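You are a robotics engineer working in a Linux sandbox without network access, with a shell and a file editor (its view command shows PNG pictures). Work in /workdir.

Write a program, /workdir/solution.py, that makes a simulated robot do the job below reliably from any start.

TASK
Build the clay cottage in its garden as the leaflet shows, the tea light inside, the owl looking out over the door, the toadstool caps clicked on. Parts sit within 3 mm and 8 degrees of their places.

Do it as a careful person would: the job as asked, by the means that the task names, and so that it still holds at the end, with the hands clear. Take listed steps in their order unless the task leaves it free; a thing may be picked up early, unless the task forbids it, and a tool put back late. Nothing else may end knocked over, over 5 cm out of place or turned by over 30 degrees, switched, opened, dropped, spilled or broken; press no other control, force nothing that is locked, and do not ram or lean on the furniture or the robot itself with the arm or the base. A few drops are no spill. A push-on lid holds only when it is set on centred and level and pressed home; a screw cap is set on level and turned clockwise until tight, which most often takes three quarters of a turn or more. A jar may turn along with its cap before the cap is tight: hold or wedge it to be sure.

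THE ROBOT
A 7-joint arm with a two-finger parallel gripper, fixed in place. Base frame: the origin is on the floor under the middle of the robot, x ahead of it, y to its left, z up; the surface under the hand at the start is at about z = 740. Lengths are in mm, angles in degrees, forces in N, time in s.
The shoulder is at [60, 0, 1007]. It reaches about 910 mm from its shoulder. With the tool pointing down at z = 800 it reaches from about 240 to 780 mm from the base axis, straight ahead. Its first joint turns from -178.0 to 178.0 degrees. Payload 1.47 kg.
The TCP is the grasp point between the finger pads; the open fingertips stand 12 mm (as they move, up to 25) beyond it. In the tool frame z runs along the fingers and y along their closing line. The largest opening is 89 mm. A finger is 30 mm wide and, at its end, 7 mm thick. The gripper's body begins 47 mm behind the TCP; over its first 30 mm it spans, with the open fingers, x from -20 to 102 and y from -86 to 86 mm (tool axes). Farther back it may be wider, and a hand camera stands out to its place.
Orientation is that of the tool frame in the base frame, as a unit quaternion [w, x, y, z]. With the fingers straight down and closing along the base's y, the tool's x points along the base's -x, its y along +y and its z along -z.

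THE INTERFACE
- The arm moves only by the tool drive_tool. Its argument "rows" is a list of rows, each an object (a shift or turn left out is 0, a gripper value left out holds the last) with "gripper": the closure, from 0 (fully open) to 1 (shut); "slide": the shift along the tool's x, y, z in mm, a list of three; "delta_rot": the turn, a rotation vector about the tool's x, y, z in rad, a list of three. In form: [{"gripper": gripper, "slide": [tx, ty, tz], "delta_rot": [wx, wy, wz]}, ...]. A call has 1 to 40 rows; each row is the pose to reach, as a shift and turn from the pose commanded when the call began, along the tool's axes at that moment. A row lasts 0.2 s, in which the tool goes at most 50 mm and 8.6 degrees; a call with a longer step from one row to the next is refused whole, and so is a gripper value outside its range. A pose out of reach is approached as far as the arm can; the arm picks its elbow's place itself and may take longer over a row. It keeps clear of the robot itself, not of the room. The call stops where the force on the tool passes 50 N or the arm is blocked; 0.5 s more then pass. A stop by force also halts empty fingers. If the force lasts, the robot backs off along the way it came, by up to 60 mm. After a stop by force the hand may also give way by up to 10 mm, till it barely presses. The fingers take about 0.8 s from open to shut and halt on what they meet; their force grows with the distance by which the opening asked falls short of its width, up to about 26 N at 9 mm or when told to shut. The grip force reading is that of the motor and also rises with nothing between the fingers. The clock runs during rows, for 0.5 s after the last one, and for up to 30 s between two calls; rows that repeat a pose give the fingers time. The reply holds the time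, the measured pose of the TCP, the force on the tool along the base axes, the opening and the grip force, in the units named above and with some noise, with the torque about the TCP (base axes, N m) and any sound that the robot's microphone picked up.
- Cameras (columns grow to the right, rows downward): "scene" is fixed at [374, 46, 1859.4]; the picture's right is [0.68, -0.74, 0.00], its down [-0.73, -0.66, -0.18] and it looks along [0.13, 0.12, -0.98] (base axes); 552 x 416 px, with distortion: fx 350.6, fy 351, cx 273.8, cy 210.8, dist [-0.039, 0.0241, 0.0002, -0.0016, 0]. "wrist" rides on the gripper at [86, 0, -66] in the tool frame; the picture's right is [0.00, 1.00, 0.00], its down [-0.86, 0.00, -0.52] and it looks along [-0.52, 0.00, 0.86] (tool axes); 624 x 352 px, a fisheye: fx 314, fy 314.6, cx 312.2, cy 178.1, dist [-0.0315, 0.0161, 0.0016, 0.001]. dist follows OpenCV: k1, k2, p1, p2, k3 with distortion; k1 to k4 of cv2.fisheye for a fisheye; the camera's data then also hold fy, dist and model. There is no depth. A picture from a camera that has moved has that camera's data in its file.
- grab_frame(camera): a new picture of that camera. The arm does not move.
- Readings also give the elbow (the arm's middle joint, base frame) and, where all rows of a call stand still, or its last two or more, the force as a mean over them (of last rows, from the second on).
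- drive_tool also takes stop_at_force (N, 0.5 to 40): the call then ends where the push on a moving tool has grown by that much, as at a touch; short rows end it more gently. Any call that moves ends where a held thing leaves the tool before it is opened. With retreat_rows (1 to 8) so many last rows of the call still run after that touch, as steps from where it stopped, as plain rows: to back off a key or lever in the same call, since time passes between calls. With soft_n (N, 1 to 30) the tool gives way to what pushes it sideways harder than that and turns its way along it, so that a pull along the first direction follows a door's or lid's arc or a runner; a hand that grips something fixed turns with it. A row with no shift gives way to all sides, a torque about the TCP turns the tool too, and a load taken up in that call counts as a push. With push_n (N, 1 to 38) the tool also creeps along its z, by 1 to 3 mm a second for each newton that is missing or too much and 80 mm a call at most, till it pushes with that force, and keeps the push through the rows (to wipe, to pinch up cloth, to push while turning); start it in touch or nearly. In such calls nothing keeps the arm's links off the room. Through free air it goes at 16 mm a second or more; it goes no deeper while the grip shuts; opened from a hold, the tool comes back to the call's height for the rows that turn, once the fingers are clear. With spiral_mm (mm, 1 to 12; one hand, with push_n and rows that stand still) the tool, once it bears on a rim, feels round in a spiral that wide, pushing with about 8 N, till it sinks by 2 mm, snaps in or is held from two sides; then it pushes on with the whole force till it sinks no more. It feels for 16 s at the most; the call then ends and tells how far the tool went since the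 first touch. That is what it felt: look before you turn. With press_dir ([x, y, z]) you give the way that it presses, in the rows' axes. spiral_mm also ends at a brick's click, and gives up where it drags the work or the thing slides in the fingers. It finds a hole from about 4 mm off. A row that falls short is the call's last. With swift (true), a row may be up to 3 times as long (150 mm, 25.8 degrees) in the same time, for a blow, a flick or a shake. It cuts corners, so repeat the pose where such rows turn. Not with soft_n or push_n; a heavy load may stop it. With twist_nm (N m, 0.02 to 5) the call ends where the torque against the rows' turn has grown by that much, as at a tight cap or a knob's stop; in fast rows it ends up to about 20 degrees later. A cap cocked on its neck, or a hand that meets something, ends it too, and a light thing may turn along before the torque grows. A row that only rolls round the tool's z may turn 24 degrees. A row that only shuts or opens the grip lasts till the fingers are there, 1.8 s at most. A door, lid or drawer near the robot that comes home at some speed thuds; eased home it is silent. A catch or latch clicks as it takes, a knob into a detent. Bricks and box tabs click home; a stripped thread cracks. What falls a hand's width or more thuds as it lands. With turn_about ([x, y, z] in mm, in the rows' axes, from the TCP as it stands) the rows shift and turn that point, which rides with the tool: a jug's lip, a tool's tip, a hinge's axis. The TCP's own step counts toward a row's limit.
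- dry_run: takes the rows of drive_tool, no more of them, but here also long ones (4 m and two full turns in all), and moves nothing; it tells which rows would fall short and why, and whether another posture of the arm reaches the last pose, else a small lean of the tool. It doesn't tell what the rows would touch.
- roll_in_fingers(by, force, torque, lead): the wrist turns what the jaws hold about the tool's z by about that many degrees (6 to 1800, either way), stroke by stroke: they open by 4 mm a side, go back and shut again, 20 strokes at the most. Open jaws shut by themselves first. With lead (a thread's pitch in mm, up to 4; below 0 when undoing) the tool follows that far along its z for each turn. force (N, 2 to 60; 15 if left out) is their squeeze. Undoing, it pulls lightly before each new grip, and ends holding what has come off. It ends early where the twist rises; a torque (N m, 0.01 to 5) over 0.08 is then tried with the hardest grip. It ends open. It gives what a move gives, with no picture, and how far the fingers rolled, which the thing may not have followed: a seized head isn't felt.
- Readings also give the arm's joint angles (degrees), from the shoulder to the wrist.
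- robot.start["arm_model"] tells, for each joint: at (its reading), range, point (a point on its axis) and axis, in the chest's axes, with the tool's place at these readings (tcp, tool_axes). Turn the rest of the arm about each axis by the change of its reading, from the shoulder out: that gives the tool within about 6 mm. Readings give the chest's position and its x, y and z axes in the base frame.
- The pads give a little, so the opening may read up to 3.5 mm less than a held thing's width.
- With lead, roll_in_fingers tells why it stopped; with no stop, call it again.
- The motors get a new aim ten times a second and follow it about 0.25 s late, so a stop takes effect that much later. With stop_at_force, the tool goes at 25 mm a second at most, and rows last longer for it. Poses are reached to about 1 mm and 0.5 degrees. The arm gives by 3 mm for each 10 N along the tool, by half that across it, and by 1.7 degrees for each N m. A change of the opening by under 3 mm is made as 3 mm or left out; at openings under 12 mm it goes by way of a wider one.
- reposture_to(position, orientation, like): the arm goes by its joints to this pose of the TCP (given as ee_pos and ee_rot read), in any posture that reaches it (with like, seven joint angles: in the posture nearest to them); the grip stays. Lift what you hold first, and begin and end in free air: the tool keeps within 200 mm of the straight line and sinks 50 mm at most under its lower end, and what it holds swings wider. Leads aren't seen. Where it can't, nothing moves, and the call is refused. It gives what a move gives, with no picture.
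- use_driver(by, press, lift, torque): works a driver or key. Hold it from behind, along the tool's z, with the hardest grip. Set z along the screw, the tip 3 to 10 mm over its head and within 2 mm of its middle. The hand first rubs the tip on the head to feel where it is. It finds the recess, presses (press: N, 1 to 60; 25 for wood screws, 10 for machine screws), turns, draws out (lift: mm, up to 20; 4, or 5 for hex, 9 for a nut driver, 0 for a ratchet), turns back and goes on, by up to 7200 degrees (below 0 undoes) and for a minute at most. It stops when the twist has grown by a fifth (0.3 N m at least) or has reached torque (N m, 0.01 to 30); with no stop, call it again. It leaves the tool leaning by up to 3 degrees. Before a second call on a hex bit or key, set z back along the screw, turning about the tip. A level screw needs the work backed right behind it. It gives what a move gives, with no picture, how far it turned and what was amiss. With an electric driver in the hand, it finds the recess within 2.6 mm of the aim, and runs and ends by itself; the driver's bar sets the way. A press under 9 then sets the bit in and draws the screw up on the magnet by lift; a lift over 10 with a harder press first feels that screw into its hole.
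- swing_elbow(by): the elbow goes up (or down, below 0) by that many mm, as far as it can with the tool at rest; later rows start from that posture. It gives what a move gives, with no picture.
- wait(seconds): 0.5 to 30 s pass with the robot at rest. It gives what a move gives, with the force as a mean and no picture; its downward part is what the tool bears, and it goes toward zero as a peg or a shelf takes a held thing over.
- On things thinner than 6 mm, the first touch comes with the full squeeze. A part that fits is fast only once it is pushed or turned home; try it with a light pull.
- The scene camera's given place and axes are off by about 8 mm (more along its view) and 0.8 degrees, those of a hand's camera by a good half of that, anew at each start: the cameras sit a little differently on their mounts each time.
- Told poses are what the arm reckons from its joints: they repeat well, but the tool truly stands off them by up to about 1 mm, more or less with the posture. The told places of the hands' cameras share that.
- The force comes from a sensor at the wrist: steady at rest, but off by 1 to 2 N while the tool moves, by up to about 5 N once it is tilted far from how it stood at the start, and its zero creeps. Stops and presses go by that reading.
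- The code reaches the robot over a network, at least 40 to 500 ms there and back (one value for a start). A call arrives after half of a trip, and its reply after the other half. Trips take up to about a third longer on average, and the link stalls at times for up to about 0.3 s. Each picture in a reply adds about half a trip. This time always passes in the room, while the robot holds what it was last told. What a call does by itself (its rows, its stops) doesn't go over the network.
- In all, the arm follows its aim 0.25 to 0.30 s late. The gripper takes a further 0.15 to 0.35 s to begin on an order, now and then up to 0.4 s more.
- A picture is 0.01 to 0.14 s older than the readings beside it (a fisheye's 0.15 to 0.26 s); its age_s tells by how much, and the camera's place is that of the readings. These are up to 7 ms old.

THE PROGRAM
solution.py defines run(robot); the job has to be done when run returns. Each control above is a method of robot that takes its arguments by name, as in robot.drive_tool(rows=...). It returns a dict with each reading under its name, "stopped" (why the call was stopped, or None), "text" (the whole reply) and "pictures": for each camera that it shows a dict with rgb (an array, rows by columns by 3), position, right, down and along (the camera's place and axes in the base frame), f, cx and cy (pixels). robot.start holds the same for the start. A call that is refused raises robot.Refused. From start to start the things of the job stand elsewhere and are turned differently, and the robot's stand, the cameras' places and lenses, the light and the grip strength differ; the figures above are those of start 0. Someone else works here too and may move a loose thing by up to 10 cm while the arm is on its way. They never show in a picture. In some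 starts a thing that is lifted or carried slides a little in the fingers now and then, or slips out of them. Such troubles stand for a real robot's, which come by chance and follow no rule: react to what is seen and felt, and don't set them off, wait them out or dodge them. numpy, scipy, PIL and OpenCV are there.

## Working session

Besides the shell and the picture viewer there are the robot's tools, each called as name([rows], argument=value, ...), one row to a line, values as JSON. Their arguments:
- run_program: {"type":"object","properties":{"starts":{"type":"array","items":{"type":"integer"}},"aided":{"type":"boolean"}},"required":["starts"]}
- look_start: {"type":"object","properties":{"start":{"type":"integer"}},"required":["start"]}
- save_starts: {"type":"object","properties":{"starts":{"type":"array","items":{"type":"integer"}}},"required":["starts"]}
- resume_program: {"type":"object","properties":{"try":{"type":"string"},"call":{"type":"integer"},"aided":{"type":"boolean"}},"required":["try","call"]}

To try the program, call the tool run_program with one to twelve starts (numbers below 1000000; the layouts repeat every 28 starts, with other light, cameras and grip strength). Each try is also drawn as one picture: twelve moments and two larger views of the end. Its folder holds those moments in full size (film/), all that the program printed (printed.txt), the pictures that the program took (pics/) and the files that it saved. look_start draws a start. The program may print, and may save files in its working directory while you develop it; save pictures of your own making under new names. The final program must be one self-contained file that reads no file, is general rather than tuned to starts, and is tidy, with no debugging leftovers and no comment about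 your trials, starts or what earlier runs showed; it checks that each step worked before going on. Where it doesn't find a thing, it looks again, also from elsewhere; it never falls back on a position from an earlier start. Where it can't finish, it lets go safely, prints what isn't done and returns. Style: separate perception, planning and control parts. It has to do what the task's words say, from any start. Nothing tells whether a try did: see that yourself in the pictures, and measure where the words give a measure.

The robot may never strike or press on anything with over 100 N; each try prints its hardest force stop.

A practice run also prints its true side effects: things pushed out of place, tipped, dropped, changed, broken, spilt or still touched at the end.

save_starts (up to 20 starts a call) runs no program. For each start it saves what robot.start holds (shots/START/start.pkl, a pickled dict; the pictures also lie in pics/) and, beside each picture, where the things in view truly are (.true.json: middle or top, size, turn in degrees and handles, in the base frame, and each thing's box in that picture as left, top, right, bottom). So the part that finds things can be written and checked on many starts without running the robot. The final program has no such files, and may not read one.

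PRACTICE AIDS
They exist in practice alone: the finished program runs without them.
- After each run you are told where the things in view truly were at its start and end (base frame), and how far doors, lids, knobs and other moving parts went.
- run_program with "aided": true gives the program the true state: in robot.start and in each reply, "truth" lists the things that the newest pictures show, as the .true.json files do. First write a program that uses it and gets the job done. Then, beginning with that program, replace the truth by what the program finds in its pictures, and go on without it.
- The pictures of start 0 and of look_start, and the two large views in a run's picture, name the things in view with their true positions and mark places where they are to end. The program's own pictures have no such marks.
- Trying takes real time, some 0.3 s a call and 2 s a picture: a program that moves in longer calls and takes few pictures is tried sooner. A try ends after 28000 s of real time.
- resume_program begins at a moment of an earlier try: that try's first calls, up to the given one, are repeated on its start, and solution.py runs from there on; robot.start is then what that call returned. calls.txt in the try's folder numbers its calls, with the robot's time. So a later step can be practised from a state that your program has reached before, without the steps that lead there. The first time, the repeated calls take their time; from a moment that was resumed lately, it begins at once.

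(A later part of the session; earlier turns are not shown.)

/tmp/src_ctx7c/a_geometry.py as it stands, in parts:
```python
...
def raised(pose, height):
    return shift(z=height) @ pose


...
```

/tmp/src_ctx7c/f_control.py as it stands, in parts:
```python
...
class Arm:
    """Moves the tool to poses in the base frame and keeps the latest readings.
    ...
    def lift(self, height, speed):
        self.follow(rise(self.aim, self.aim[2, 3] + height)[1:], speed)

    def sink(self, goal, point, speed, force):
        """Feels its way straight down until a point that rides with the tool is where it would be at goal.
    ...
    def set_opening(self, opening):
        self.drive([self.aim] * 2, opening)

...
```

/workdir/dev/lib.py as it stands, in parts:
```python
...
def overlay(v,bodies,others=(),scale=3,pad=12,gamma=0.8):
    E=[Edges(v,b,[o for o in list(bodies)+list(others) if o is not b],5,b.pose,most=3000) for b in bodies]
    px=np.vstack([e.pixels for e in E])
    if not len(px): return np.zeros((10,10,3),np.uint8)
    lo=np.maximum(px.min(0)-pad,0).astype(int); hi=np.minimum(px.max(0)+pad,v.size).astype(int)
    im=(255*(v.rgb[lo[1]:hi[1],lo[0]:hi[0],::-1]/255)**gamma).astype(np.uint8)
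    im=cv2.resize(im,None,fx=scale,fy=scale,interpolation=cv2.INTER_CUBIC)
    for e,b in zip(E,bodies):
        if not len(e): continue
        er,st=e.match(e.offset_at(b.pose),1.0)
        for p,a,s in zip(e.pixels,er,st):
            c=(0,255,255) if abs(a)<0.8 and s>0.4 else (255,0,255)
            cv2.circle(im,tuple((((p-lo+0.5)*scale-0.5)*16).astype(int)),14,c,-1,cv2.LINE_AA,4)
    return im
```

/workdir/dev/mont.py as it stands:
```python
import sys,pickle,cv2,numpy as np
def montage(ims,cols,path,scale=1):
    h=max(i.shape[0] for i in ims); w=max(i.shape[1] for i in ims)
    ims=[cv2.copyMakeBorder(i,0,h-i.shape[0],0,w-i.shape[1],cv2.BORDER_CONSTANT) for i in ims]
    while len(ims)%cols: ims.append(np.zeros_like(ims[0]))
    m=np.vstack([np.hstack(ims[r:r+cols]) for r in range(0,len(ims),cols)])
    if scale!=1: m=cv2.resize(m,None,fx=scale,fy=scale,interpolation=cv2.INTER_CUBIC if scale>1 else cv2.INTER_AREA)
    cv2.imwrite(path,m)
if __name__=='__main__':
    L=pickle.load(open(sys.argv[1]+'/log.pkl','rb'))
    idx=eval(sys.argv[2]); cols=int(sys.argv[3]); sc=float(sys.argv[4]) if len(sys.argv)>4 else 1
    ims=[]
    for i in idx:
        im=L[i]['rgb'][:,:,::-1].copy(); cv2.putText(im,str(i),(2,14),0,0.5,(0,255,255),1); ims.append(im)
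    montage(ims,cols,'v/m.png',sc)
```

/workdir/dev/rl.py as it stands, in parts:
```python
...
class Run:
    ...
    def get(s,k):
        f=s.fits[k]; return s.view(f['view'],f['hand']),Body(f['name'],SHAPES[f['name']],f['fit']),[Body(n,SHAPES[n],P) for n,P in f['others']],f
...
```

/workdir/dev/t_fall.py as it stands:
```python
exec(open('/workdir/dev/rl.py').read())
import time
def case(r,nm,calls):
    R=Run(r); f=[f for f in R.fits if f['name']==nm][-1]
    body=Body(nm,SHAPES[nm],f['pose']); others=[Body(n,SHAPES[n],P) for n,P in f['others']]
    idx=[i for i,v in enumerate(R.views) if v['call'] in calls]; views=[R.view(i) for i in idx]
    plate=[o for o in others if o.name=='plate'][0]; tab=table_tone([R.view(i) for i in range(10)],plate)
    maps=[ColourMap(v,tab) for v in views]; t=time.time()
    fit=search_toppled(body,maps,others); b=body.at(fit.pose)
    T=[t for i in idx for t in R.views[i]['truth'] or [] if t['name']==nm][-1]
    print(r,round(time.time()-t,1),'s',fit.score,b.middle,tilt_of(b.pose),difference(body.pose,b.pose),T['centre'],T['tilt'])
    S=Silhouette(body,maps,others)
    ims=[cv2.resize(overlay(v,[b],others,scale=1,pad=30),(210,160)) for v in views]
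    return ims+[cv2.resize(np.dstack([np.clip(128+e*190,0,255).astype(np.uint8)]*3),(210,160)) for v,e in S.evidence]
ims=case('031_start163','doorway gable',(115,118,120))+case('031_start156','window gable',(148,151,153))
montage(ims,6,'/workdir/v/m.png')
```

```bash
cd /workdir && cat src/e_planning.py; cat dev/rl.py dev/mk.sh dev/adhoc.py dev/final.py
```

```text
# ======================================================================================
# Planning: the arm's reach, room for the hand, grips and routes.
# ======================================================================================

SHOULDER = np.array([60.0, 0.0, 1007.0])
UPPER_ARM, FOREARM, WRIST_LENGTH, WRIST_OFFSET = 297.7, 351.2, 246.8, 76.0
LEAST_STRETCH, FULL_STRETCH, COLUMN_RADIUS = 160.0, 642.0, 100.0
TOOL_DOWN = turn(y=180)
LEANS = (0, 3, -3, 8, -8, 16, -16, 24, -24, 32, -32, 40, -40, 48, -48)
HOVER, CRUISING_HEIGHT, TURN_PER_ROW, STAGING_COST = 18.0, 130.0, 7.5, 5.0
PRESS_DEPTH, PRESS_SLANT = 40.0, 0.2


class Posture:
    """How the arm stands for each of some tool poses, with its elbow up."""

    def __init__(self, poses):
        tcp, sideways, axis = poses[:, :3, 3] - SHOULDER, poses[:, :3, 0], poses[:, :3, 2]
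        outward = unit(tcp - (tcp * axis).sum(1, keepdims=True) * axis)
        wrist = tcp - WRIST_LENGTH * axis - WRIST_OFFSET * outward
        stretch = np.linalg.norm(wrist, axis=1, keepdims=True)
        along = (UPPER_ARM ** 2 + stretch ** 2 - FOREARM ** 2) / (2 * stretch)
        upward = unit((0, 0, 1) - wrist * wrist[:, 2:] / stretch ** 2)
        elbow = wrist * along / stretch + upward * np.sqrt(np.maximum(UPPER_ARM ** 2 - along ** 2, 0))
        self.links = SHOULDER + np.stack([elbow + share * (wrist - elbow) for share in np.linspace(0, 1, 6)], 1)
        self.twist = np.degrees(np.arctan2((np.cross(outward, sideways) * axis).sum(1), (outward * sideways).sum(1)))
        self.stretch = stretch[:, 0]
        self.reserve = np.minimum(FULL_STRETCH - self.stretch, np.hypot(*wrist[:, :2].T) - LEAST_STRETCH)


def fingertip(opening):
    """How far the fingertips stand beyond the TCP."""
    return np.sqrt(55 ** 2 - (opening / 2 - 9) ** 2) - 29.9


def finger_solids(opening):
    """Each finger is a pad, a rib and two links, given here outwards from the pad's face and back from its tip."""
    knuckle = 54 - 0.14 * opening
    linkage = [(0, 39), (13.5, 39), (28, 53), (knuckle, 60), (knuckle, 73), (knuckle - 10, 95), (0, 95)]
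    solids = [box(32, (0, 7.5), (0, 45)), box(20, (0, 13.5), (10, 45)), box(34, (0, 15), (38, 80)),
              slab(linkage, (-10, 10))[:, (1, 0, 2)]]
    return [(solid + (0, opening / 2, -fingertip(opening))) * (1, side, -1) for solid in solids for side in (-1, 1)]


def surface(corners, spacing):
    """Points all over a convex solid."""
    points = [corners]
    for triangle in corners[ConvexHull(corners).simplices]:
        count = int(2 * np.linalg.norm(np.ptp(triangle, axis=0)) / spacing) + 1
        shares = np.array([(i, j, count - i - j) for i in range(count + 1) for j in range(count + 1 - i)])
        points.append(shares @ triangle / count)
    points = np.vstack(points)
    outermost = points[np.argsort(-np.linalg.norm(points - corners.mean(0), axis=1))]
    return outermost[np.unique(np.floor(outermost / spacing), axis=0, return_index=True)[1]]


@functools.lru_cache
def housing_points():
    """The gripper's body, its camera, its connector, its flange and the wrist."""
    solids = [np.vstack([box(42, 90, (-47, -46)), box(44, 100, (-60, -55)), box(60, 100, (-110, -100))]),
              box((20, 114), 76, (-100, -44)), box((-56, 0), 39, (-138, -80)),
              lathe([(78, -165), (78, -105)]), lathe([(102, -290), (102, -160)])]
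    return np.vstack([surface(solid, 10) for solid in solids])


@functools.lru_cache
def hand_points(opening):
    """Points all over the hand, in the tool frame."""
    return np.vstack([surface(solid, 6) for solid in finger_solids(opening)] + [housing_points()])


class Terrain:
    """The heights of the bodies on the table. What clears it also clears it from any higher place."""

    MARGINS = (1, 3, 6, 12)
    LINK_RADIUS = 64

    def __init__(self, bodies):
        patches = [body.relief for body in bodies] or [(np.zeros(2, int), np.zeros((1, 1), np.float32))]
        self.origin = np.min([corner for corner, _ in patches], 0) - self.LINK_RADIUS
        far = np.max([corner + heights.shape for corner, heights in patches], 0) + self.LINK_RADIUS
        ground = np.zeros(far - self.origin, np.float32)
        for corner, heights in patches:
            x, y = corner - self.origin
            area = ground[x:x + heights.shape[0], y:y + heights.shape[1]]
            np.maximum(area, heights, out=area)
        self.layers = np.stack([self._widen(ground, margin, cv2.MORPH_ELLIPSE) for margin in self.MARGINS], -1)
        self.link_layer = self._widen(ground, self.LINK_RADIUS, cv2.MORPH_RECT)

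    @staticmethod
    def _widen(ground, margin, outline):
        cells = 2 * int(np.ceil(margin / CELL)) + 1
        widened = cv2.dilate(ground, cv2.getStructuringElement(outline, (cells, cells)))
        return widened + margin * (widened > TABLE_Z + PLATE_TOP + 1)

    def _cells(self, points):
        cells = np.rint(points[..., :2] / CELL).astype(int) - self.origin
        return tuple(np.clip(cells[..., i], 0, self.link_layer.shape[i] - 1) for i in (0, 1))

    def room(self, poses, points):
        """For each pose, the widest margin by which points that ride with it clear the bodies; 0 if by none."""
        result = []
        for pose in poses:
            world = apply(pose, points)
            clear = (world[:, 2:] >= self.layers[self._cells(world)]).all(0)
            free = world[:, 2].min() > TABLE_Z + 0.5 and np.hypot(*(world - SHOULDER)[:, :2].T).min() > COLUMN_RADIUS
            result.append(max(np.array(self.MARGINS) * clear) * free)
        return np.array(result)

    def admits(self, posture, slack=0):
        """For each pose of a posture, whether the arm reaches it with its forearm clear."""
        floor = np.maximum(self.link_layer[self._cells(posture.links)], TABLE_Z + self.LINK_RADIUS)
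        return (posture.reserve > -slack) & (posture.links[..., 2] >= floor).all(1)


def pose_costs(poses, lift, terrain, points):
    """How awkward it is to bring the hand straight down by lift to each pose; infinite where it can't be done."""
    poses = np.asarray(poses)
    below, above = Posture(poses), Posture(raised(poses, lift))
    able = np.flatnonzero(terrain.admits(below) & (above.reserve > 0))
    room, twist = terrain.room(poses[able], points), np.abs(below.twist[able])
    costs = np.full(len(poses), np.inf)
    costs[able] = (np.where(room > 0, 12 / np.maximum(room, 1) - 1, np.inf)
                   + np.maximum(20 - above.reserve[able], 0) / 8 + np.maximum(twist - 155, 0) / 8 + twist / 400)
    return costs


@dataclass
class Grip:
    """A way to hold a part: the tool's pose in the part's frame, the width there, and what speaks against it."""
    tool: np.ndarray
    width: float
    depth: float
    cost: float

    def opening(self, gap):
        return min(self.width + 2 * gap, FULL_OPENING)


@functools.lru_cache
def grips_of(name):
    """The fingers come from above, or lean about their closing line with a corner of the pad leading."""
    grips, shape = [], SHAPES[name]
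    for hold in HOLDS[name]:
        for heading, offset, lean in itertools.product(hold.headings, hold.offsets, LEANS):
            sine, cosine = abs(np.sin(np.radians(lean))), np.cos(np.radians(lean))
            from_side = min(16, hold.span / 4 / max(sine, 1e-6))
            from_tip = (hold.span / 2 - from_side * sine) / cosine
            aside = np.sign(lean) * (16 - from_side)
            tool = (turn(z=heading) @ shift(offset, 0, hold.lowest + hold.span / 2) @ turn(y=lean) @ TOOL_DOWN
                    @ shift(x=aside, z=from_tip - fingertip(hold.width)))
            on_pads = abs(offset - aside) < hold.length / 2 + 10 or not offset
            if on_pads and shape.distance(apply(tool, hand_points(hold.width + 4))).min() > 0:
                cost = hold.cost + abs(lean) / 8 + abs(offset) / 8
                grips.append(Grip(tool, hold.width, shape.high[2] - hold.lowest, cost))
    return sorted(grips, key=lambda grip: grip.cost)


@dataclass
class Transfer:
    """A grip, the part's poses where it is taken and set down, and how far the pads tip it over as they close."""
    grip: Grip
    source: np.ndarray
    target: np.ndarray
    tip: float
    opening: float
    cost: float

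    def tool_at(self, pose):
        return pose @ turn(x=self.tip) @ self.grip.tool


def alike(name, pose):
    """All the poses in which a part looks as it does in this one."""
    return [pose @ turn(z=angle) for angle in range(0, 360, SYMMETRY[name])]


def plan_transfer(part, targets, depth, terrain, tips=(0,)):
    """The least awkward way to bring a part down by depth into one of the target poses, or None."""
    sources = alike(part.name, part.pose)
    targets = [pose for target in targets for pose in alike(part.name, target)]
    best = None
    for tip, grip in itertools.product(tips, grips_of(part.name)):
        cost = grip.cost + abs(tip)
        if best and cost >= best.cost:
            continue
        opening = grip.opening(TAKING_GAP + abs(np.sin(np.radians(tip))) * part.shape.high[2])
        taking = pose_costs([pose @ turn(x=tip) @ grip.tool for pose in sources], grip.depth, terrain,
                            hand_points(opening))
        if np.isfinite(taking.min()):
            setting = pose_costs([pose @ grip.tool for pose in targets], depth + HOVER, terrain,
                                 hand_points(grip.opening(RELEASE_GAP)))
            cost += taking.min() + setting.min()
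            if cost < (best.cost if best else np.inf):
                best = Transfer(grip, sources[taking.argmin()], targets[setting.argmin()], tip, opening, cost)
    return best


def plan_staging(part, places, target, depth, terrain, tips):
    """The first half of a transfer by way of a free place on the table, with the cost of both halves; or None."""
    for x, y, _ in places:
        poses = [on_table(x, y, yaw) for yaw in range(0, SYMMETRY[part.name], 30)]
        first = plan_transfer(part, poses, 0, terrain, tips)
        second = first and plan_transfer(part.at(first.target), [target], depth, terrain)
        if second:
            first.cost += second.cost + STAGING_COST
            return first
    return None


def plan_press(part, terrain):
    """The tool's pose with its shut fingertips on top of a part, or None."""
    top = part.pose @ shift(z=part.shape.high[2])
    options = list(itertools.product(range(0, 360, 15), (0, 8, -8, 16, -16)))
    poses = [top @ turn(z=heading) @ turn(y=lean) @ TOOL_DOWN @ shift(z=-fingertip(0)) for heading, lean in options]
    costs = pose_costs(poses, HOVER, terrain, hand_points(0)) + [abs(lean) / 2 for _, lean in options]
    return poses[costs.argmin()] if np.isfinite(costs.min()) else None


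def press_stroke(tool):
    """The rows of a press. They slant towards the shoulder, since the arm gives outwards under an upward push."""
    way = PRESS_SLANT * unit((SHOULDER - tool[:3, 3]) * (1, 1, 0)) - (0, 0, 1)
    return [shift(*way * depth) @ tool for depth in np.linspace(-4, PRESS_DEPTH, 36)]


def azimuth_of(point):
    return np.degrees(np.arctan2(*(point - SHOULDER)[1::-1]))


def from_polar(azimuth, radius, z, lean_x, lean_y, twist):
    """A tool pose from its place about the shoulder, its lean there, and its twist."""
    return (shift(*SHOULDER[:2]) @ turn(z=azimuth) @ shift(radius, 0, z) @ turn(lean_x, lean_y) @ turn(x=180)
            @ turn(z=twist))


def to_polar(pose, wrist_angle):
    """The numbers for from_polar; the twist is counted on the same side of the wrist's stop as wrist_angle."""
    azimuth = azimuth_of(pose[:3, 3])
    local = turn(z=-azimuth) @ shift(*-SHOULDER[:2]) @ pose
    lean = unit(np.cross((0, 0, -1), local[:3, 2])) * (180 - tilt_of(local))
    twist = yaw_of(turn(x=180) @ turn(*-lean) @ local)
    return np.array([azimuth, local[0, 3], local[2, 3], *lean[:2], wrist_angle + wrap(twist - wrist_angle)])


def within_reach(pose):
    """The pose, drawn in towards the shoulder if the arm is too short for it."""
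    inward = unit((SHOULDER - pose[:3, 3]) * (1, 1, 0))
    for _ in range(6):
        pose = shift(*inward * max(Posture(pose[None]).stretch[0] - FULL_STRETCH, 0)) @ pose
    return pose


def rise(pose, top):
    """The way straight up from a pose, as far as the arm's length allows."""
    heights = np.linspace(0, top - pose[2, 3], int((top - pose[2, 3]) / 15) + 2)[1:]
    return [pose] + [within_reach(raised(pose, height)) for height in heights]


def plan_route(start, wrist_angle, goal, terrain, points):
    """Three legs, up, round the shoulder and down, on which points that ride with the tool stay clear; or None."""
    hanging = max(pose[2, 3] - apply(pose, points)[:, 2].min() for pose in (start, goal))
    distance = np.linalg.norm(goal[:2, 3] - start[:2, 3])
    lowest = max(start[2, 3], goal[2, 3], TABLE_Z + hanging + min(distance, CRUISING_HEIGHT))
    for extra, detour in itertools.product((0, 25, 60, 110, 170, 250), (0, 100, 200)):
        up, down = rise(start, lowest + extra), rise(goal, lowest + extra)[::-1]
        first, last = to_polar(up[-1], wrist_angle), to_polar(down[0], Posture(goal[None]).twist[0])
        shares = np.linspace(0, 1, int(max(np.abs(last - first) * (1, 0.1, 0.1, 0.5, 0.5, 0.25)) + detour / 5) + 2)
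        across = np.array([within_reach(from_polar(*first + share * (last - first) - (0, bulge, 0, 0, 0, 0)))
                           for share, bulge in zip(shares, detour * np.sin(np.pi * shares))])
        if terrain.admits(Posture(across), slack=1).all() and terrain.room(across, points).min() >= 12:
            return [up, list(across), down]
    return None


def plan_look(point, distance, like, mount, terrain, points):
    """A tool pose from which the camera sees a point, near to a distance and to the orientation of like; or None."""
    azimuth, options = azimuth_of(point), []
    for yaw, lean, farther, aside in itertools.product(range(-180, 180, 30), (0, 12, 24, 36, -15), (0, 30, 70, 130),
                                                       (4, 14, -4)):
        pose = turn(z=azimuth) @ turn(y=-lean) @ turn(z=yaw - azimuth) @ like
        pose[:3, 3] += point - apply(pose @ mount @ turn(x=aside), (0, 0, distance + farther))
        if (pose @ mount)[2, 2] < -0.45:
            options.append((abs(yaw) / 15 + abs(lean) / 6 + farther / 30 + abs(aside - 4) / 12, pose))
    poses = np.array([pose for _, pose in sorted(options, key=lambda option: option[0])])
    posture = Posture(poses)
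    for pose in poses[terrain.admits(posture) & (np.abs(posture.twist) < 177)]:
        if terrain.room([pose], points)[0] >= 6:
            return pose
    return None


class Hunt:
    """Where a seat may truly lie beside the place where it was seen. Each miss rules some offsets out."""

    PITCH, PLAY, SPREAD = 0.2, 0.55, 0.9

    def __init__(self, shape):
        self.swing = np.radians(shape.high[0])
        self.offsets = np.mgrid[-14:15, -14:15, -3:4].transpose(1, 2, 3, 0) * (self.PITCH, self.PITCH, 0.25)
        self.belief = (1 + ((self.offsets / (self.SPREAD, self.SPREAD, 0.6)) ** 2).sum(-1)) ** -3

    def likeliest(self):
        chance = ndimage.gaussian_filter(self.belief, (1.6, 1.6, 0.2 / self.swing / 0.25), mode="constant")
        x, y, yaw = self.offsets[np.unravel_index(chance.argmax(), chance.shape)]
        return shift(x, y) @ turn(z=yaw)

    def missed(self, asked, reached):
        """The arm lands a little off the offset asked for, so that one is only made less likely."""
        for offset, share in ((asked, 0.5), (reached, 0.1)):
            x, y, yaw = np.abs(self.offsets - (*offset[:2, 3], yaw_of(offset))).transpose(3, 0, 1, 2)
            self.belief[(x < self.PLAY) & (y + yaw * self.swing < self.PLAY)] *= share


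def timed(path, speed):
    """One pose for each row along a path, with a gentle start and end; speed is in mm a row."""
    steps = [difference(a, b) for a, b in zip(path, path[1:])]
    rows = [max(np.linalg.norm(s[:3]) / speed, np.linalg.norm(s[3:]) / TURN_PER_ROW, 1e-6) for s in steps]
    marks, ramp = np.r_[0, np.cumsum(rows)], 3
    count = int(np.ceil(marks[-1])) + min(ramp, int(3 * marks[-1]))
    pace = np.minimum(np.minimum(np.arange(1, count + 1), np.arange(count, 0, -1)), ramp)
    places = np.interp(np.cumsum(pace) / pace.sum() * marks[-1], marks, np.arange(len(path)))
    indices = np.minimum(places.astype(int), len(steps) - 1)
    return [path[k] @ step(steps[k] * (place - k)) for k, place in zip(indices, places)]
exec(open('/workdir/dev/lib.py').read())
class Run:
    def __init__(s,d):
        s.L=pickle.load(open(f'/workdir/runs/{d}/log.pkl','rb')); s.fits=s.L['fits']; s.views=s.L['views']; s.moves=s.L['moves']
    def view(s,i,hand=()):
        p=s.views[i]; v=View(p,p['correction'])
        v.hand=[Body('fingers',Shape(*[(b,HOLE) for b in finger_solids(p['opening'])],spacing=50),p['tool'])]+[Body(n,SHAPES[n],P) for n,P in hand]
        v.tool=p['tool']; return v
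    def get(s,k):
        f=s.fits[k]; return s.view(f['view'],f['hand']),Body(f['name'],SHAPES[f['name']],f['fit']),[Body(n,SHAPES[n],P) for n,P in f['others']],f
    def at(s,call,name=None):
        return [k for k,f in enumerate(s.fits) if s.views[f['view']]['call']==call and name in(None,f['name'])]
    def show(s,ks,cols=4,scale=2,path='v/m.png',pad=20):
        ims=[]
        for k in ks:
            v,b,o,f=s.get(k); im=overlay(v,[b],o,scale=scale,pad=pad); cv2.putText(im,'%d %.2f'%(s.views[f['view']]['call'],f['score']),(2,14),0,0.5,(0,255,0),1); ims.append(im)
        montage(ims,cols,'/workdir/'+path)
def pose_of(o):
    P=shift(*o['ee_pos']); P[:3,:3]=Rotation.from_quat(np.roll(o['ee_rot'],-1)).as_matrix(); return P
#!/bin/bash
cd /workdir && cat src/*.py dev/hook.py > solution.py && python3 -c "import ast;ast.parse(open('solution.py').read())"
"""python3 dev/adhoc.py body.py : solution.py = sources + a test run()"""
import glob,sys
src=''.join(open(f).read() for f in sorted(glob.glob('/workdir/src/*.py')))
open('/workdir/solution.py','w').write(src+'''
np.set_printoptions(precision=1, suppress=True, linewidth=200)
def note(*a,reply=None):
    if reply is not None: print(reply["time_s"],reply["ee_pos"],reply["force"],reply["opening"],reply["grasp_force"],reply.get("heard"),(reply["stopped"] or "")[:50])
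'''+open(sys.argv[1]).read())
"""Builds the final solution.py: the sources without the development notes."""
import ast,glob
s=''.join(open(f).read() for f in sorted(glob.glob('/workdir/src/*.py')))
L=s.split('\n'); drop=set()
for n in ast.walk(ast.parse(s)):
    if isinstance(n,ast.Expr) and isinstance(n.value,ast.Call) and getattr(n.value.func,'id','')=='note':
        drop|=set(range(n.lineno-1,n.end_lineno))
out='\n'.join(l for i,l in enumerate(L) if i not in drop)
import re
out=re.sub(r'\n+(# =+\n# [A-Z])',r'\n\n\n\1',out)
tree=ast.parse(out); assert 'note(' not in out
open('/workdir/solution.py','w').write(out)
words=re.findall(r'[A-Za-z_]\w*',out)
import collections; cnt=collections.Counter(words); defs=set()
for n in ast.walk(tree):
    if isinstance(n,(ast.FunctionDef,ast.ClassDef)): defs.add(n.name)
    if isinstance(n,ast.Name) and isinstance(n.ctx,ast.Store): defs.add(n.id)
    if isinstance(n,ast.Attribute) and isinstance(n.ctx,ast.Store): defs.add(n.attr)
    if isinstance(n,ast.arg): defs.add(n.arg)
print('once only:',[d for d in defs if cnt[d]<2])
for f in ast.walk(tree):
    if isinstance(f,ast.FunctionDef):
        st={n.id for n in ast.walk(f) if isinstance(n,ast.Name) and isinstance(n.ctx,ast.Store)}|{a.arg for a in f.args.args}
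        ld={n.id for n in ast.walk(f) if isinstance(n,ast.Name) and isinstance(n.ctx,ast.Load)}
        if st-ld-{'_','self'}: print('unused in',f.name,st-ld-{'_','self'})
print(len(out.split('\n')),'lines; long:',[(i+1,len(l)) for i,l in enumerate(out.split('\n')) if len(l)>120])
```

```bash
cd /workdir && sed -i 's/,5,b.pose,most=3000)/,5,most=3000)/' dev/lib.py && python3 dev/t_fall.py && cat dev/hook.py
```

```text
031_start163 3.0 s 0.7043010752688172 [536.22 287.44 801.87] 6.874189551159745 [ 0.05  1.33  0.34 -6.84  0.01  0.49] [536.0, 287.0, 802.0] 8
031_start156 2.5 s 0.8842315369261478 [345.85 568.79 760.85] 88.16531938237333 [  7.5    6.28  14.99 -88.23   0.34   6.47] [344.0, 568.0, 761.0] 88


# ---- development hooks (not part of the final program)
import pickle as _pickle, time as _time, traceback as _tb
np.set_printoptions(precision=2, suppress=True, linewidth=200)
_LOG = {"views": [], "fits": [], "moves": []}
_OUT = open("notes.txt", "w")
_STATE = {"calls": 0, "t": 0}
def note(*a, reply=None):
    if reply is not None:
        if reply.get("heard"): note("heard", reply["heard"])
        return
    print("[%d]" % _STATE["calls"], *a, file=_OUT, flush=True)
class _Spy:
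    def __init__(self, robot):
        self._r = robot; self.start = robot.start; self.Refused = robot.Refused
    def __getattr__(self, name):
        f = getattr(self._r, name)
        def call(**k):
            o = f(**k); _STATE["calls"] += 1
            if name == "grab_frame":
                _LOG["views"].append(dict(o["pictures"]["wrist"], truth=o.get("truth"), call=_STATE["calls"]))
            else:
                _LOG["moves"].append((_STATE["calls"], name, k, {x: y for x, y in o.items() if x not in ("pictures", "truth")}))
            return o
        return call
_fit_body = fit_body
_view = Camera.view
def _v(self):
    v = _view(self); v.index = len(_LOG["views"]) - 1
    _LOG["views"][-1].update(opening=self.arm.opening, tool=self.arm.pose.copy(), correction=self.correction.copy()); return v
Camera.view = _v
def fit_body(views, body, others, sigmas, spans=None):
    f = _fit_body(views, body, others, sigmas, spans)
    if len(views) == 1 and max(sigmas) < 10: note('  fit', body.name, difference(body.pose, f.pose), round(f.score, 2), f.count)
    if len(views) == 1:
        _LOG["fits"].append(dict(view=views[0].index, name=body.name, pose=body.pose, others=[(o.name, o.pose) for o in others],
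                                 hand=[(o.name, o.pose) for o in views[0].hand[1:]], sigmas=sigmas, spans=spans, fit=f.pose, score=f.score, count=f.count))
    return f
_run = run
def run(robot):
    t = _time.process_time()
    try:
        _run(_Spy(robot))
    except Exception:
        note(_tb.format_exc()); print(_tb.format_exc()[-600:])
    finally:
        note("cpu %.0f s" % (_time.process_time() - t))
        _pickle.dump(_LOG, open("log.pkl", "wb"))
```

View /workdir/v/m.png

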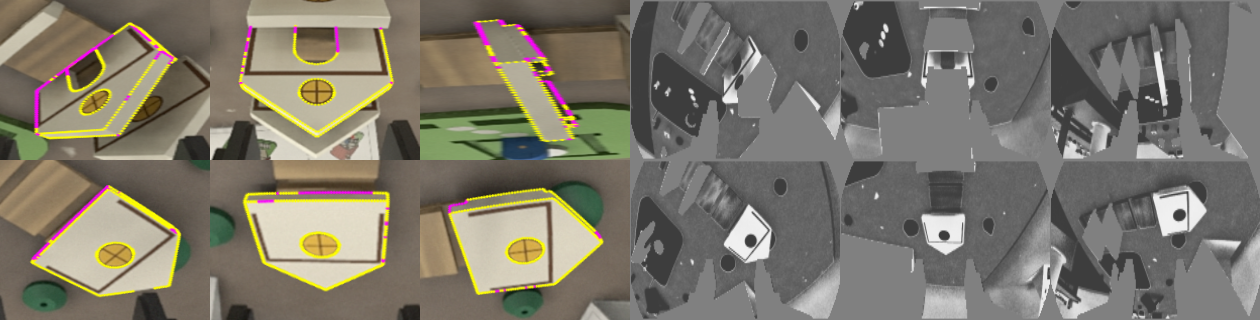

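```bash
cd /workdir && cat dev/q18.py | head -30; python3 dev/q18.py 2>&1 | tail -25; grep -l "slipped" runs/*/notes.txt | head -20; ls runs | tail -30
```

```text
import glob,re,collections,os
sl=collections.defaultdict(list); dr=collections.Counter(); n=0
for d in sorted(glob.glob('/workdir/runs/0*')):
    k=int(os.path.basename(d)[:3])
    if k not in (16,17,18,19,26,27,29,31) and k<32: continue
    n+=1
    if os.path.exists(d+'/printed.txt'):
        seen=set()
        for l in open(d+'/printed.txt'):
            if 'left the tool' in l or 'slipped' in l: seen.add(l.split(':')[0])
        dr.update(seen)
    if not os.path.exists(d+'/notes.txt'): continue
    cur=None
    for l in open(d+'/notes.txt'):
        m=re.match(r'\[\d+\] == ([a-z ]+)',l)
        if m: cur=m.group(1).strip()
        m=re.search(r'gauge ([\d.-]+) APPLIED',l)
        if m: sl[cur].append(float(m.group(1)))
print(n,'runs; drops',dict(dr))
for k,v in sl.items(): print(k,v)
59 runs; drops {'medium tier': 1, 'side wall': 2, 'small tier': 1, 'large tier': 4, 'window gable': 1, 'doorway gable': 1}
side wall [6.9, -2.9, 16.1, 11.4, 5.7, 8.7, 6.1, 5.2]
tea light [3.9, 4.3, 5.2]
doorway gable [4.4, 3.3]
cap [2.8, 3.9]
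window gable [3.1, 7.5]
roof [5.1, 4.9, 6.3]
door [4.5, 3.7, 3.9, 2.7]
fence [4.4]
medium tier [3.5]
runs/017_start134/notes.txt
026_start143
026_start144
026_start145
026_start146
026_start147
026_start148
026_start149
027_start137
027_start141
027_start148
027_start150
027_start151
027_start152
027_start153
027_start154
028_start154
029_start155
029_start156
029_start157
029_start158
029_start159
029_start160
029_start161
029_start162
029_start163
029_start164
030_start159
031_start156
031_start159
031_start163
```

```bash
cd /workdir && grep -H "side wall: \|gable: " runs/*/printed.txt | cut -c1-220 | head -30
```

```text
runs/017_start113/printed.txt:doorway gable: it does not go in
runs/017_start114/printed.txt:window gable: it does not go in
runs/017_start114/printed.txt:window gable: it does not go in
runs/017_start114/printed.txt:window gable: the window gable is not where it was
runs/017_start134/printed.txt:side wall: it does not go in
runs/017_start134/printed.txt:side wall: it does not go in
runs/017_start134/printed.txt:side wall: it does not go in
runs/017_start134/printed.txt:side wall: it has slipped
runs/017_start134/printed.txt:side wall: the side wall is not where it was
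runs/017_start134/printed.txt:side wall: the side wall is not where it was
runs/019_start138/printed.txt:window gable: it does not go in
runs/026_start141/printed.txt:side wall: the arm was stopped (stopped in row 4: the held thing left the tool; the commanded pose is now the measured one)
runs/031_start156/printed.txt:window gable: the arm was stopped (stopped in row 5: the held thing left the tool; the commanded pose is now the measured one)
runs/031_start156/printed.txt:window gable: the window gable is not where it was
runs/031_start156/printed.txt:window gable: the window gable is not where it was
runs/031_start156/printed.txt:window gable: the window gable is not where it was
runs/031_start156/printed.txt:window gable: the window gable is not where it was
runs/031_start156/printed.txt:window gable: the window gable is not where it was
runs/031_start163/printed.txt:doorway gable: the arm was stopped (stopped in row 6: the held thing left the tool; the commanded pose is now the measured one)
runs/031_start163/printed.txt:doorway gable: the doorway gable is not where it was
runs/031_start163/printed.txt:doorway gable: the doorway gable is not where it was
runs/031_start163/printed.txt:doorway gable: the doorway gable is not where it was
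runs/031_start163/printed.txt:doorway gable: the doorway gable is not where it was
runs/031_start163/printed.txt:doorway gable: the doorway gable is not where it was
```

```bash
cd /workdir && cat runs/026_start141/printed.txt | cut -c1-200; grep -n -B12 -A22 "TROUBLE" runs/026_start141/notes.txt | cut -c1-170 | head -60; python3 - <<'E'
exec(open('/workdir/dev/rl.py').read())
import glob
for r in ['026_start141','031_start156','031_start163']:
    R=Run(r)
    for i,m in enumerate(R.moves):
        if m[3].get('stopped') and 'left the tool' in m[3]['stopped']:
            for k in (i-2,i-1,i): print(r,R.moves[k][0],R.moves[k][3]['ee_pos'],R.moves[k][3]['opening'],R.moves[k][3].get('heard'),R.moves[k][3]['force'])
E
```

```text
side wall: the arm was stopped (stopped in row 4: the held thing left the tool; the commanded pose is now the measured one)
large tier: the arm was stopped (stopped in row 5: the held thing left the tool; the commanded pose is now the measured one)
The cottage and its garden are built.
79-[162] gauge 0.0 
80-[165] lower 3.0 [-1.58  0.21 24.01  0.2   0.4  -0.21] 
81-[166] lower 9.0 [-1.09  0.03 21.92  0.18  0.65 -0.21] 
82-[167] spiral [ 4.28 -0.05  0.32 -0.81 -2.03  0.79] stopped in row 3: it sank and bears again, or is held from two sides; the commanded pose is now the measured one
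83-[168] lower 3.0 [-0.21  0.08  0.32 -0.81 -2.03  0.79] 
84-[173]   fit plate [ 1.52 -1.01  0.04  0.   -0.    0.73] 0.84 427
85-[173]   fit side wall [-0.04  0.4   0.   -0.   -0.   -0.02] 1.0 73
86-[173] == side wall 0.5 w 9 lean 3 tip 0  [0.5]
87-[177]   fit rack [-0.06 -0.3   0.11  0.01 -0.    0.  ] 0.63 569
88-[177]   fit side wall [-0.35  0.05 -0.   -0.   -0.    0.  ] 0.92 207
89-[180]   fit side wall [ 0.03 -0.03 -0.04 -0.   -0.    0.06] 0.58 151
90-[182] gripped 9.2 9 [ 0.05 -0.02 -0.25  0.15  0.26 -0.33]
91:[184] TROUBLE the arm was stopped (stopped in row 4: the held thing left the tool; the commanded pose is now the measured one)
92-[208] stock plate 0.84
93-[208] stock rack 0.8
94-[208] stock roof 0.87
95-[208] stock large tier 0.88
96-[208] stock medium tier 0.86
97-[208] stock small tier 0.84
98-[208] stock fence 0.63
99-[208] stock fence 0.68
100-[208] stock cap 0.76
101-[208] stock cap 0.79
102-[208] stock owl 0.7
103-[208] stock chimney pot 0.81
104-[208] stock chimney 0.63
105-[208] == side wall 0.5 w 9 lean 3 tip 0  [0.5]
106-[211]   fit rack [0.25 0.03 0.09 0.01 0.   0.1 ] 0.62 574
107-[211]   fit side wall [ 5.5  -0.01 -0.   -0.   -0.    0.01] 0.89 209
108-[214]   fit side wall [ 0.21  0.3  -0.02 -0.    0.    0.09] 0.47 154
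109-[216] gripped 9.2 9 [-0.14  0.61  0.05  0.07 -0.04  0.07]
110-[221]   fit plate [ 0.11 -0.36 -0.05  0.    0.   -0.01] 0.76 485
111-[225] lower 3.0 [-0.3  -0.34  0.4   0.06 -0.04  0.12] 
112-[230]   fit plate [-0.03 -0.08 -0.04 -0.    0.    0.02] 0.75 404
113-[230]   fit side wall [-0.05 -0.06  0.    0.   -0.    0.05] 0.88 77
--
145-[296]   fit chimney pot [ 0.53  0.48 -0.   -0.   -0.   -0.  ] 0.94 90
146-[299]   fit chimney pot [ 0.07  0.16 -0.03 -0.   -0.    0.  ] 0.8 89
147-[301] gripped 16.0 16 [ 0.06  0.3  -0.5  -0.08  0.08  0.13]
148-[305]   fit plate [ 0.02 -0.11  0.    0.    0.    0.03] 0.83 449
149-[305]   fit chimney [ 0.06  0.11  0.01  0.    0.   -0.01] 0.69 160
150-[307] lower 3.0 [-0.16  0.   -0.1   0.27  0.14  0.17] 
151-[312]   fit plate [-0.15  0.17 -0.04  0.    0.   -0.01] 0.82 450
152-[312]   fit chimney pot [ 0.26  0.47 -0.   -0.    0.    0.  ] 0.69 90
153-[312] == large tier 0.2 w 54 lean 0 tip 0  [0.2]
154-[315]   fit large tier [ 0.15  0.72  0.01 -0.   -0.    0.  ] 1.0 205
155-[318]   fit large tier [ 0.24 -0.04  0.15 -0.   -0.    0.  ] 0.9 208
156-[320] gripped 54.0 54 [-0.12  0.05 -0.06 -0.14  0.01 -0.02]
157:[322] TROUBLE the arm was stopped (stopped in row 5: the held thing left the tool; the commanded pose is now the measured one)
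158-[346] stock plate 0.86
159-[346] stock rack 0.87
160-[346] stock medium tier 0.86
161-[346] stock small tier 0.77
162-[346] stock fence 0.68
163-[346] stock fence 0.67
164-[346] stock cap 0.76
165-[346] stock cap 0.76
166-[346] stock large tier 0.84
167-[346] == large tier 0.2 w 54 lean 0 tip 0  [0.2]
168-[349]   fit large tier [ 0.11  0.38  0.01 -0.   -0.    0.  ] 1.0 205
026_start141 182 [286.0, 583.0, 826.3] 9.2 None [0.0, 0.3, 0.5]
026_start141 183 [285.8, 582.7, 838.4] 8.8 None [-0.1, 0.4, -0.6]
026_start141 184 [286.1, 582.9, 912.1] 0.0 None [0.0, 0.3, 0.4]
026_start141 320 [48.5, 583.7, 763.7] 54.0 None [-0.7, 0.0, 0.9]
026_start141 321 [48.6, 583.8, 775.4] 54.0 None [-0.5, -0.1, 0.3]
026_start141 322 [48.4, 583.0, 868.0] 43.2 None [-0.4, 0.3, 0.8]
031_start156 112 [308.1, 519.1, 858.2] 8.8 None [0.1, 0.4, 0.4]
031_start156 113 [308.0, 518.8, 869.9] 9.1 None [0.4, 0.5, -1.1]
031_start156 114 [308.0, 519.4, 970.1] 0.0 None [0.0, 0.5, -0.2]
031_start163 86 [526.8, 289.3, 857.8] 8.8 None [0.1, -0.1, 0.1]
031_start163 87 [526.6, 289.2, 869.4] 8.8 None [0.0, -0.3, -1.1]
031_start163 88 [526.5, 288.4, 978.4] 0.0 None [-0.3, -0.4, -0.5]
```

```bash
cd /workdir && sed -n '105,116p' runs/031_start156/calls.txt | cut -c1-200; sed -n '80,90p' runs/031_start163/calls.txt | cut -c1-200; python3 - <<'E'
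exec(open('/workdir/dev/rl.py').read())
for r,a,b in [('031_start156',108,115),('031_start163',82,89)]:
    R=Run(r)
    for m in R.moves:
        if a<=m[0]<=b: print(r,m[0],len(m[2].get('rows',[])),m[3]['time_s'],m[3]['ee_pos'],m[3]['opening'],[np.round(x['slide'][2]) for x in m[2]['rows']][:12])
E
```

```text
105 271.8 s drive_tool
106 279.5 s drive_tool
107 279.8 s grab_frame
108 282.9 s drive_tool
109 284.7 s drive_tool
110 284.9 s grab_frame
111 288.3 s drive_tool
112 290.1 s drive_tool
113 292.4 s drive_tool
114 294.2 s drive_tool
115 295.4 s drive_tool
116 298.0 s drive_tool
80 195.1 s drive_tool
81 195.2 s grab_frame
82 198.1 s drive_tool
83 199.7 s drive_tool
84 199.8 s grab_frame
85 203.3 s drive_tool
86 204.9 s drive_tool
87 207.3 s drive_tool
88 208.9 s drive_tool
89 209.9 s drive_tool
90 212.3 s drive_tool
031_start156 108 11 282.9 [307.8, 519.5, 919.0] 22.7 [np.float64(-0.0), np.float64(-0.0), np.float64(-0.0), np.float64(-0.0), np.float64(-0.0), np.float64(-0.0), np.float64(-0.0), np.float64(-0.0), np.float64(-0.0), np.float64(-0.0), np.float64(-0.0)]
031_start156 109 5 284.7 [307.9, 519.2, 887.9] 22.7 [np.float64(8.0), np.float64(23.0), np.float64(31.0), np.float64(31.0), np.float64(31.0)]
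031_start156 111 13 288.3 [308.1, 519.1, 858.0] 22.7 [np.float64(-0.0), np.float64(-0.0), np.float64(3.0), np.float64(6.0), np.float64(9.0), np.float64(12.0), np.float64(15.0), np.float64(18.0), np.float64(21.0), np.float64(24.0), np.float64(27.0), np.float64(30.0)]
031_start156 112 2 290.1 [308.1, 519.1, 858.2] 8.8 [np.float64(0.0), np.float64(0.0)]
031_start156 113 8 292.4 [308.0, 518.8, 869.9] 9.1 [np.float64(-1.0), np.float64(-3.0), np.float64(-6.0), np.float64(-9.0), np.float64(-11.0), np.float64(-12.0), np.float64(-12.0), np.float64(-12.0)]
031_start156 114 8 294.2 [308.0, 519.4, 970.1] 0.0 [np.float64(-9.0), np.float64(-28.0), np.float64(-56.0), np.float64(-84.0), np.float64(-103.0), np.float64(-112.0), np.float64(-112.0), np.float64(-112.0)]
031_start156 115 2 295.4 [308.0, 519.4, 970.4] 0.0 [np.float64(-0.0), np.float64(-0.0)]
031_start163 82 11 198.1 [526.6, 289.2, 918.7] 22.8 [np.float64(0.0), np.float64(0.0), np.float64(0.0), np.float64(0.0), np.float64(0.0), np.float64(0.0), np.float64(0.0), np.float64(0.0), np.float64(0.0), np.float64(0.0), np.float64(0.0)]
031_start163 83 5 199.7 [526.8, 289.2, 888.0] 22.8 [np.float64(8.0), np.float64(23.0), np.float64(31.0), np.float64(31.0), np.float64(31.0)]
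031_start163 85 14 203.3 [526.8, 289.2, 857.6] 22.8 [np.float64(0.0), np.float64(0.0), np.float64(3.0), np.float64(5.0), np.float64(8.0), np.float64(11.0), np.float64(14.0), np.float64(16.0), np.float64(19.0), np.float64(22.0), np.float64(25.0), np.float64(27.0)]
031_start163 86 2 204.9 [526.8, 289.3, 857.8] 8.8 [np.float64(0.0), np.float64(0.0)]
031_start163 87 9 207.3 [526.6, 289.2, 869.4] 8.8 [np.float64(-1.0), np.float64(-2.0), np.float64(-5.0), np.float64(-7.0), np.float64(-10.0), np.float64(-11.0), np.float64(-12.0), np.float64(-12.0), np.float64(-12.0)]
031_start163 88 8 208.9 [526.5, 288.4, 978.4] 0.0 [np.float64(-9.0), np.float64(-28.0), np.float64(-56.0), np.float64(-84.0), np.float64(-103.0), np.float64(-112.0), np.float64(-112.0), np.float64(-112.0)]
031_start163 89 2 209.9 [526.6, 288.6, 978.8] 0.0 [np.float64(0.0), np.float64(0.0)]
```

```bash
cd /workdir && cat > /tmp/b1.py <<'E'
def run(robot):
    arm=Arm(robot)
    goal=raised(arm.aim,-30-18)
    print('touch',arm.sink(goal,np.zeros(3),3.0,4))
    arm.set_opening(0)
    arm.lift(12,4.0)
    try: arm.lift(112,40.0)
    except Trouble as t: print(t)
    o=robot.grab_frame(camera="wrist")
    print([(t['name'],t['centre'],t.get('tilt')) for t in o['truth'] if 'gable' in t['name']])
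E
python3 dev/adhoc.py /tmp/b1.py
```

```text
(no output)
```

resume_program(try="031_start163", call=84, aided=true)

```text
start 163: the program ran to its end; ended at 210 s after 5 calls; force stops 0; side effects: none; picture: runs/032_start163/film.png
truly, at the start (base frame, mm): garden plate middle [435.0, 104.0, 780.0], turned 177.0 degrees; electric tea light middle [637.0, 26.0, 758.0], turned -120.0 degrees; cottage door middle [373.0, 315.0, 773.0], turned -100.0 degrees; doorway gable middle [529.0, 289.0, 802.0], turned -100.0 degrees; cottage side wall middle [424.0, 306.0, 782.0], turned -100.0 degrees; window gable middle [581.0, 280.0, 802.0], turned -100.0 degrees; cottage side wall middle [476.0, 298.0, 782.0], turned -100.0 degrees; cottage roof middle [644.0, -292.0, 783.0], turned -133.0 degrees; chimney middle [396.0, -51.0, 759.0], turned 6.0 degrees; chimney pot middle [510.0, -145.0, 748.0], turned -108.0 degrees; little owl middle [339.0, -49.0, 759.0], turned -125.0 degrees; large fir tier middle [405.0, 471.0, 750.0], turned 15.0 degrees; medium fir tier middle [654.0, 412.0, 750.0], turned 167.0 degrees; small fir tier middle [495.0, 494.0, 757.0], turned 122.0 degrees; picket fence middle [374.0, -260.0, 759.0], turned -78.0 degrees; picket fence middle [471.0, -290.0, 759.0], turned 15.0 degrees
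truly, at the end (base frame, mm): garden plate middle [435.0, 104.0, 780.0], turned 177.0 degrees; electric tea light middle [476.0, 78.0, 762.0], turned -65.0 degrees; cottage door middle [478.0, 120.0, 771.0], turned 178.0 degrees; doorway gable middle [527.0, 275.0, 802.0], turned -100.0 degrees; cottage side wall middle [424.0, 306.0, 782.0], turned -100.0 degrees; window gable middle [581.0, 280.0, 802.0], turned -100.0 degrees; cottage side wall middle [476.0, 298.0, 782.0], turned -100.0 degrees; cottage roof middle [644.0, -292.0, 783.0], turned -133.0 degrees; chimney middle [396.0, -51.0, 759.0], turned 6.0 degrees; chimney pot middle [510.0, -145.0, 748.0], turned -108.0 degrees; little owl middle [339.0, -49.0, 759.0], turned -125.0 degrees; large fir tier middle [405.0, 471.0, 750.0], turned 15.0 degrees; medium fir tier middle [654.0, 412.0, 750.0], turned 167.0 degrees; small fir tier middle [495.0, 494.0, 757.0], turned 122.0 degrees; picket fence middle [374.0, -260.0, 759.0], turned -78.0 degrees; picket fence middle [471.0, -290.0, 759.0], turned 15.0 degrees
199.8 [526.9, 289.4, 888.1] [0.0, -0.1, 0.0] 22.8 0.1 None 
204.5 [527.1, 288.8, 839.9] [0.0, -0.3, -0.1] 22.8 0.1 None 
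touch False
206.1 [527.1, 288.8, 840.1] [0.0, -0.2, 0.0] 8.8 28.0 None 
208.4 [526.9, 288.8, 852.1] [-0.2, -0.1, -0.8] 8.8 27.9 None 
210.1 [526.7, 288.3, 963.9] [0.8, -0.3, 0.1] 0.0 21.9 None stopped in row 7: the held thing left the tool; th
the arm was stopped (stopped in row 7: the held thing left the tool; the commanded pose is now the measured one)
[('doorway gable', [526.0, 275.0, 802.0], 1), ('window gable', [581.0, 280.0, 802.0], 0)]
```

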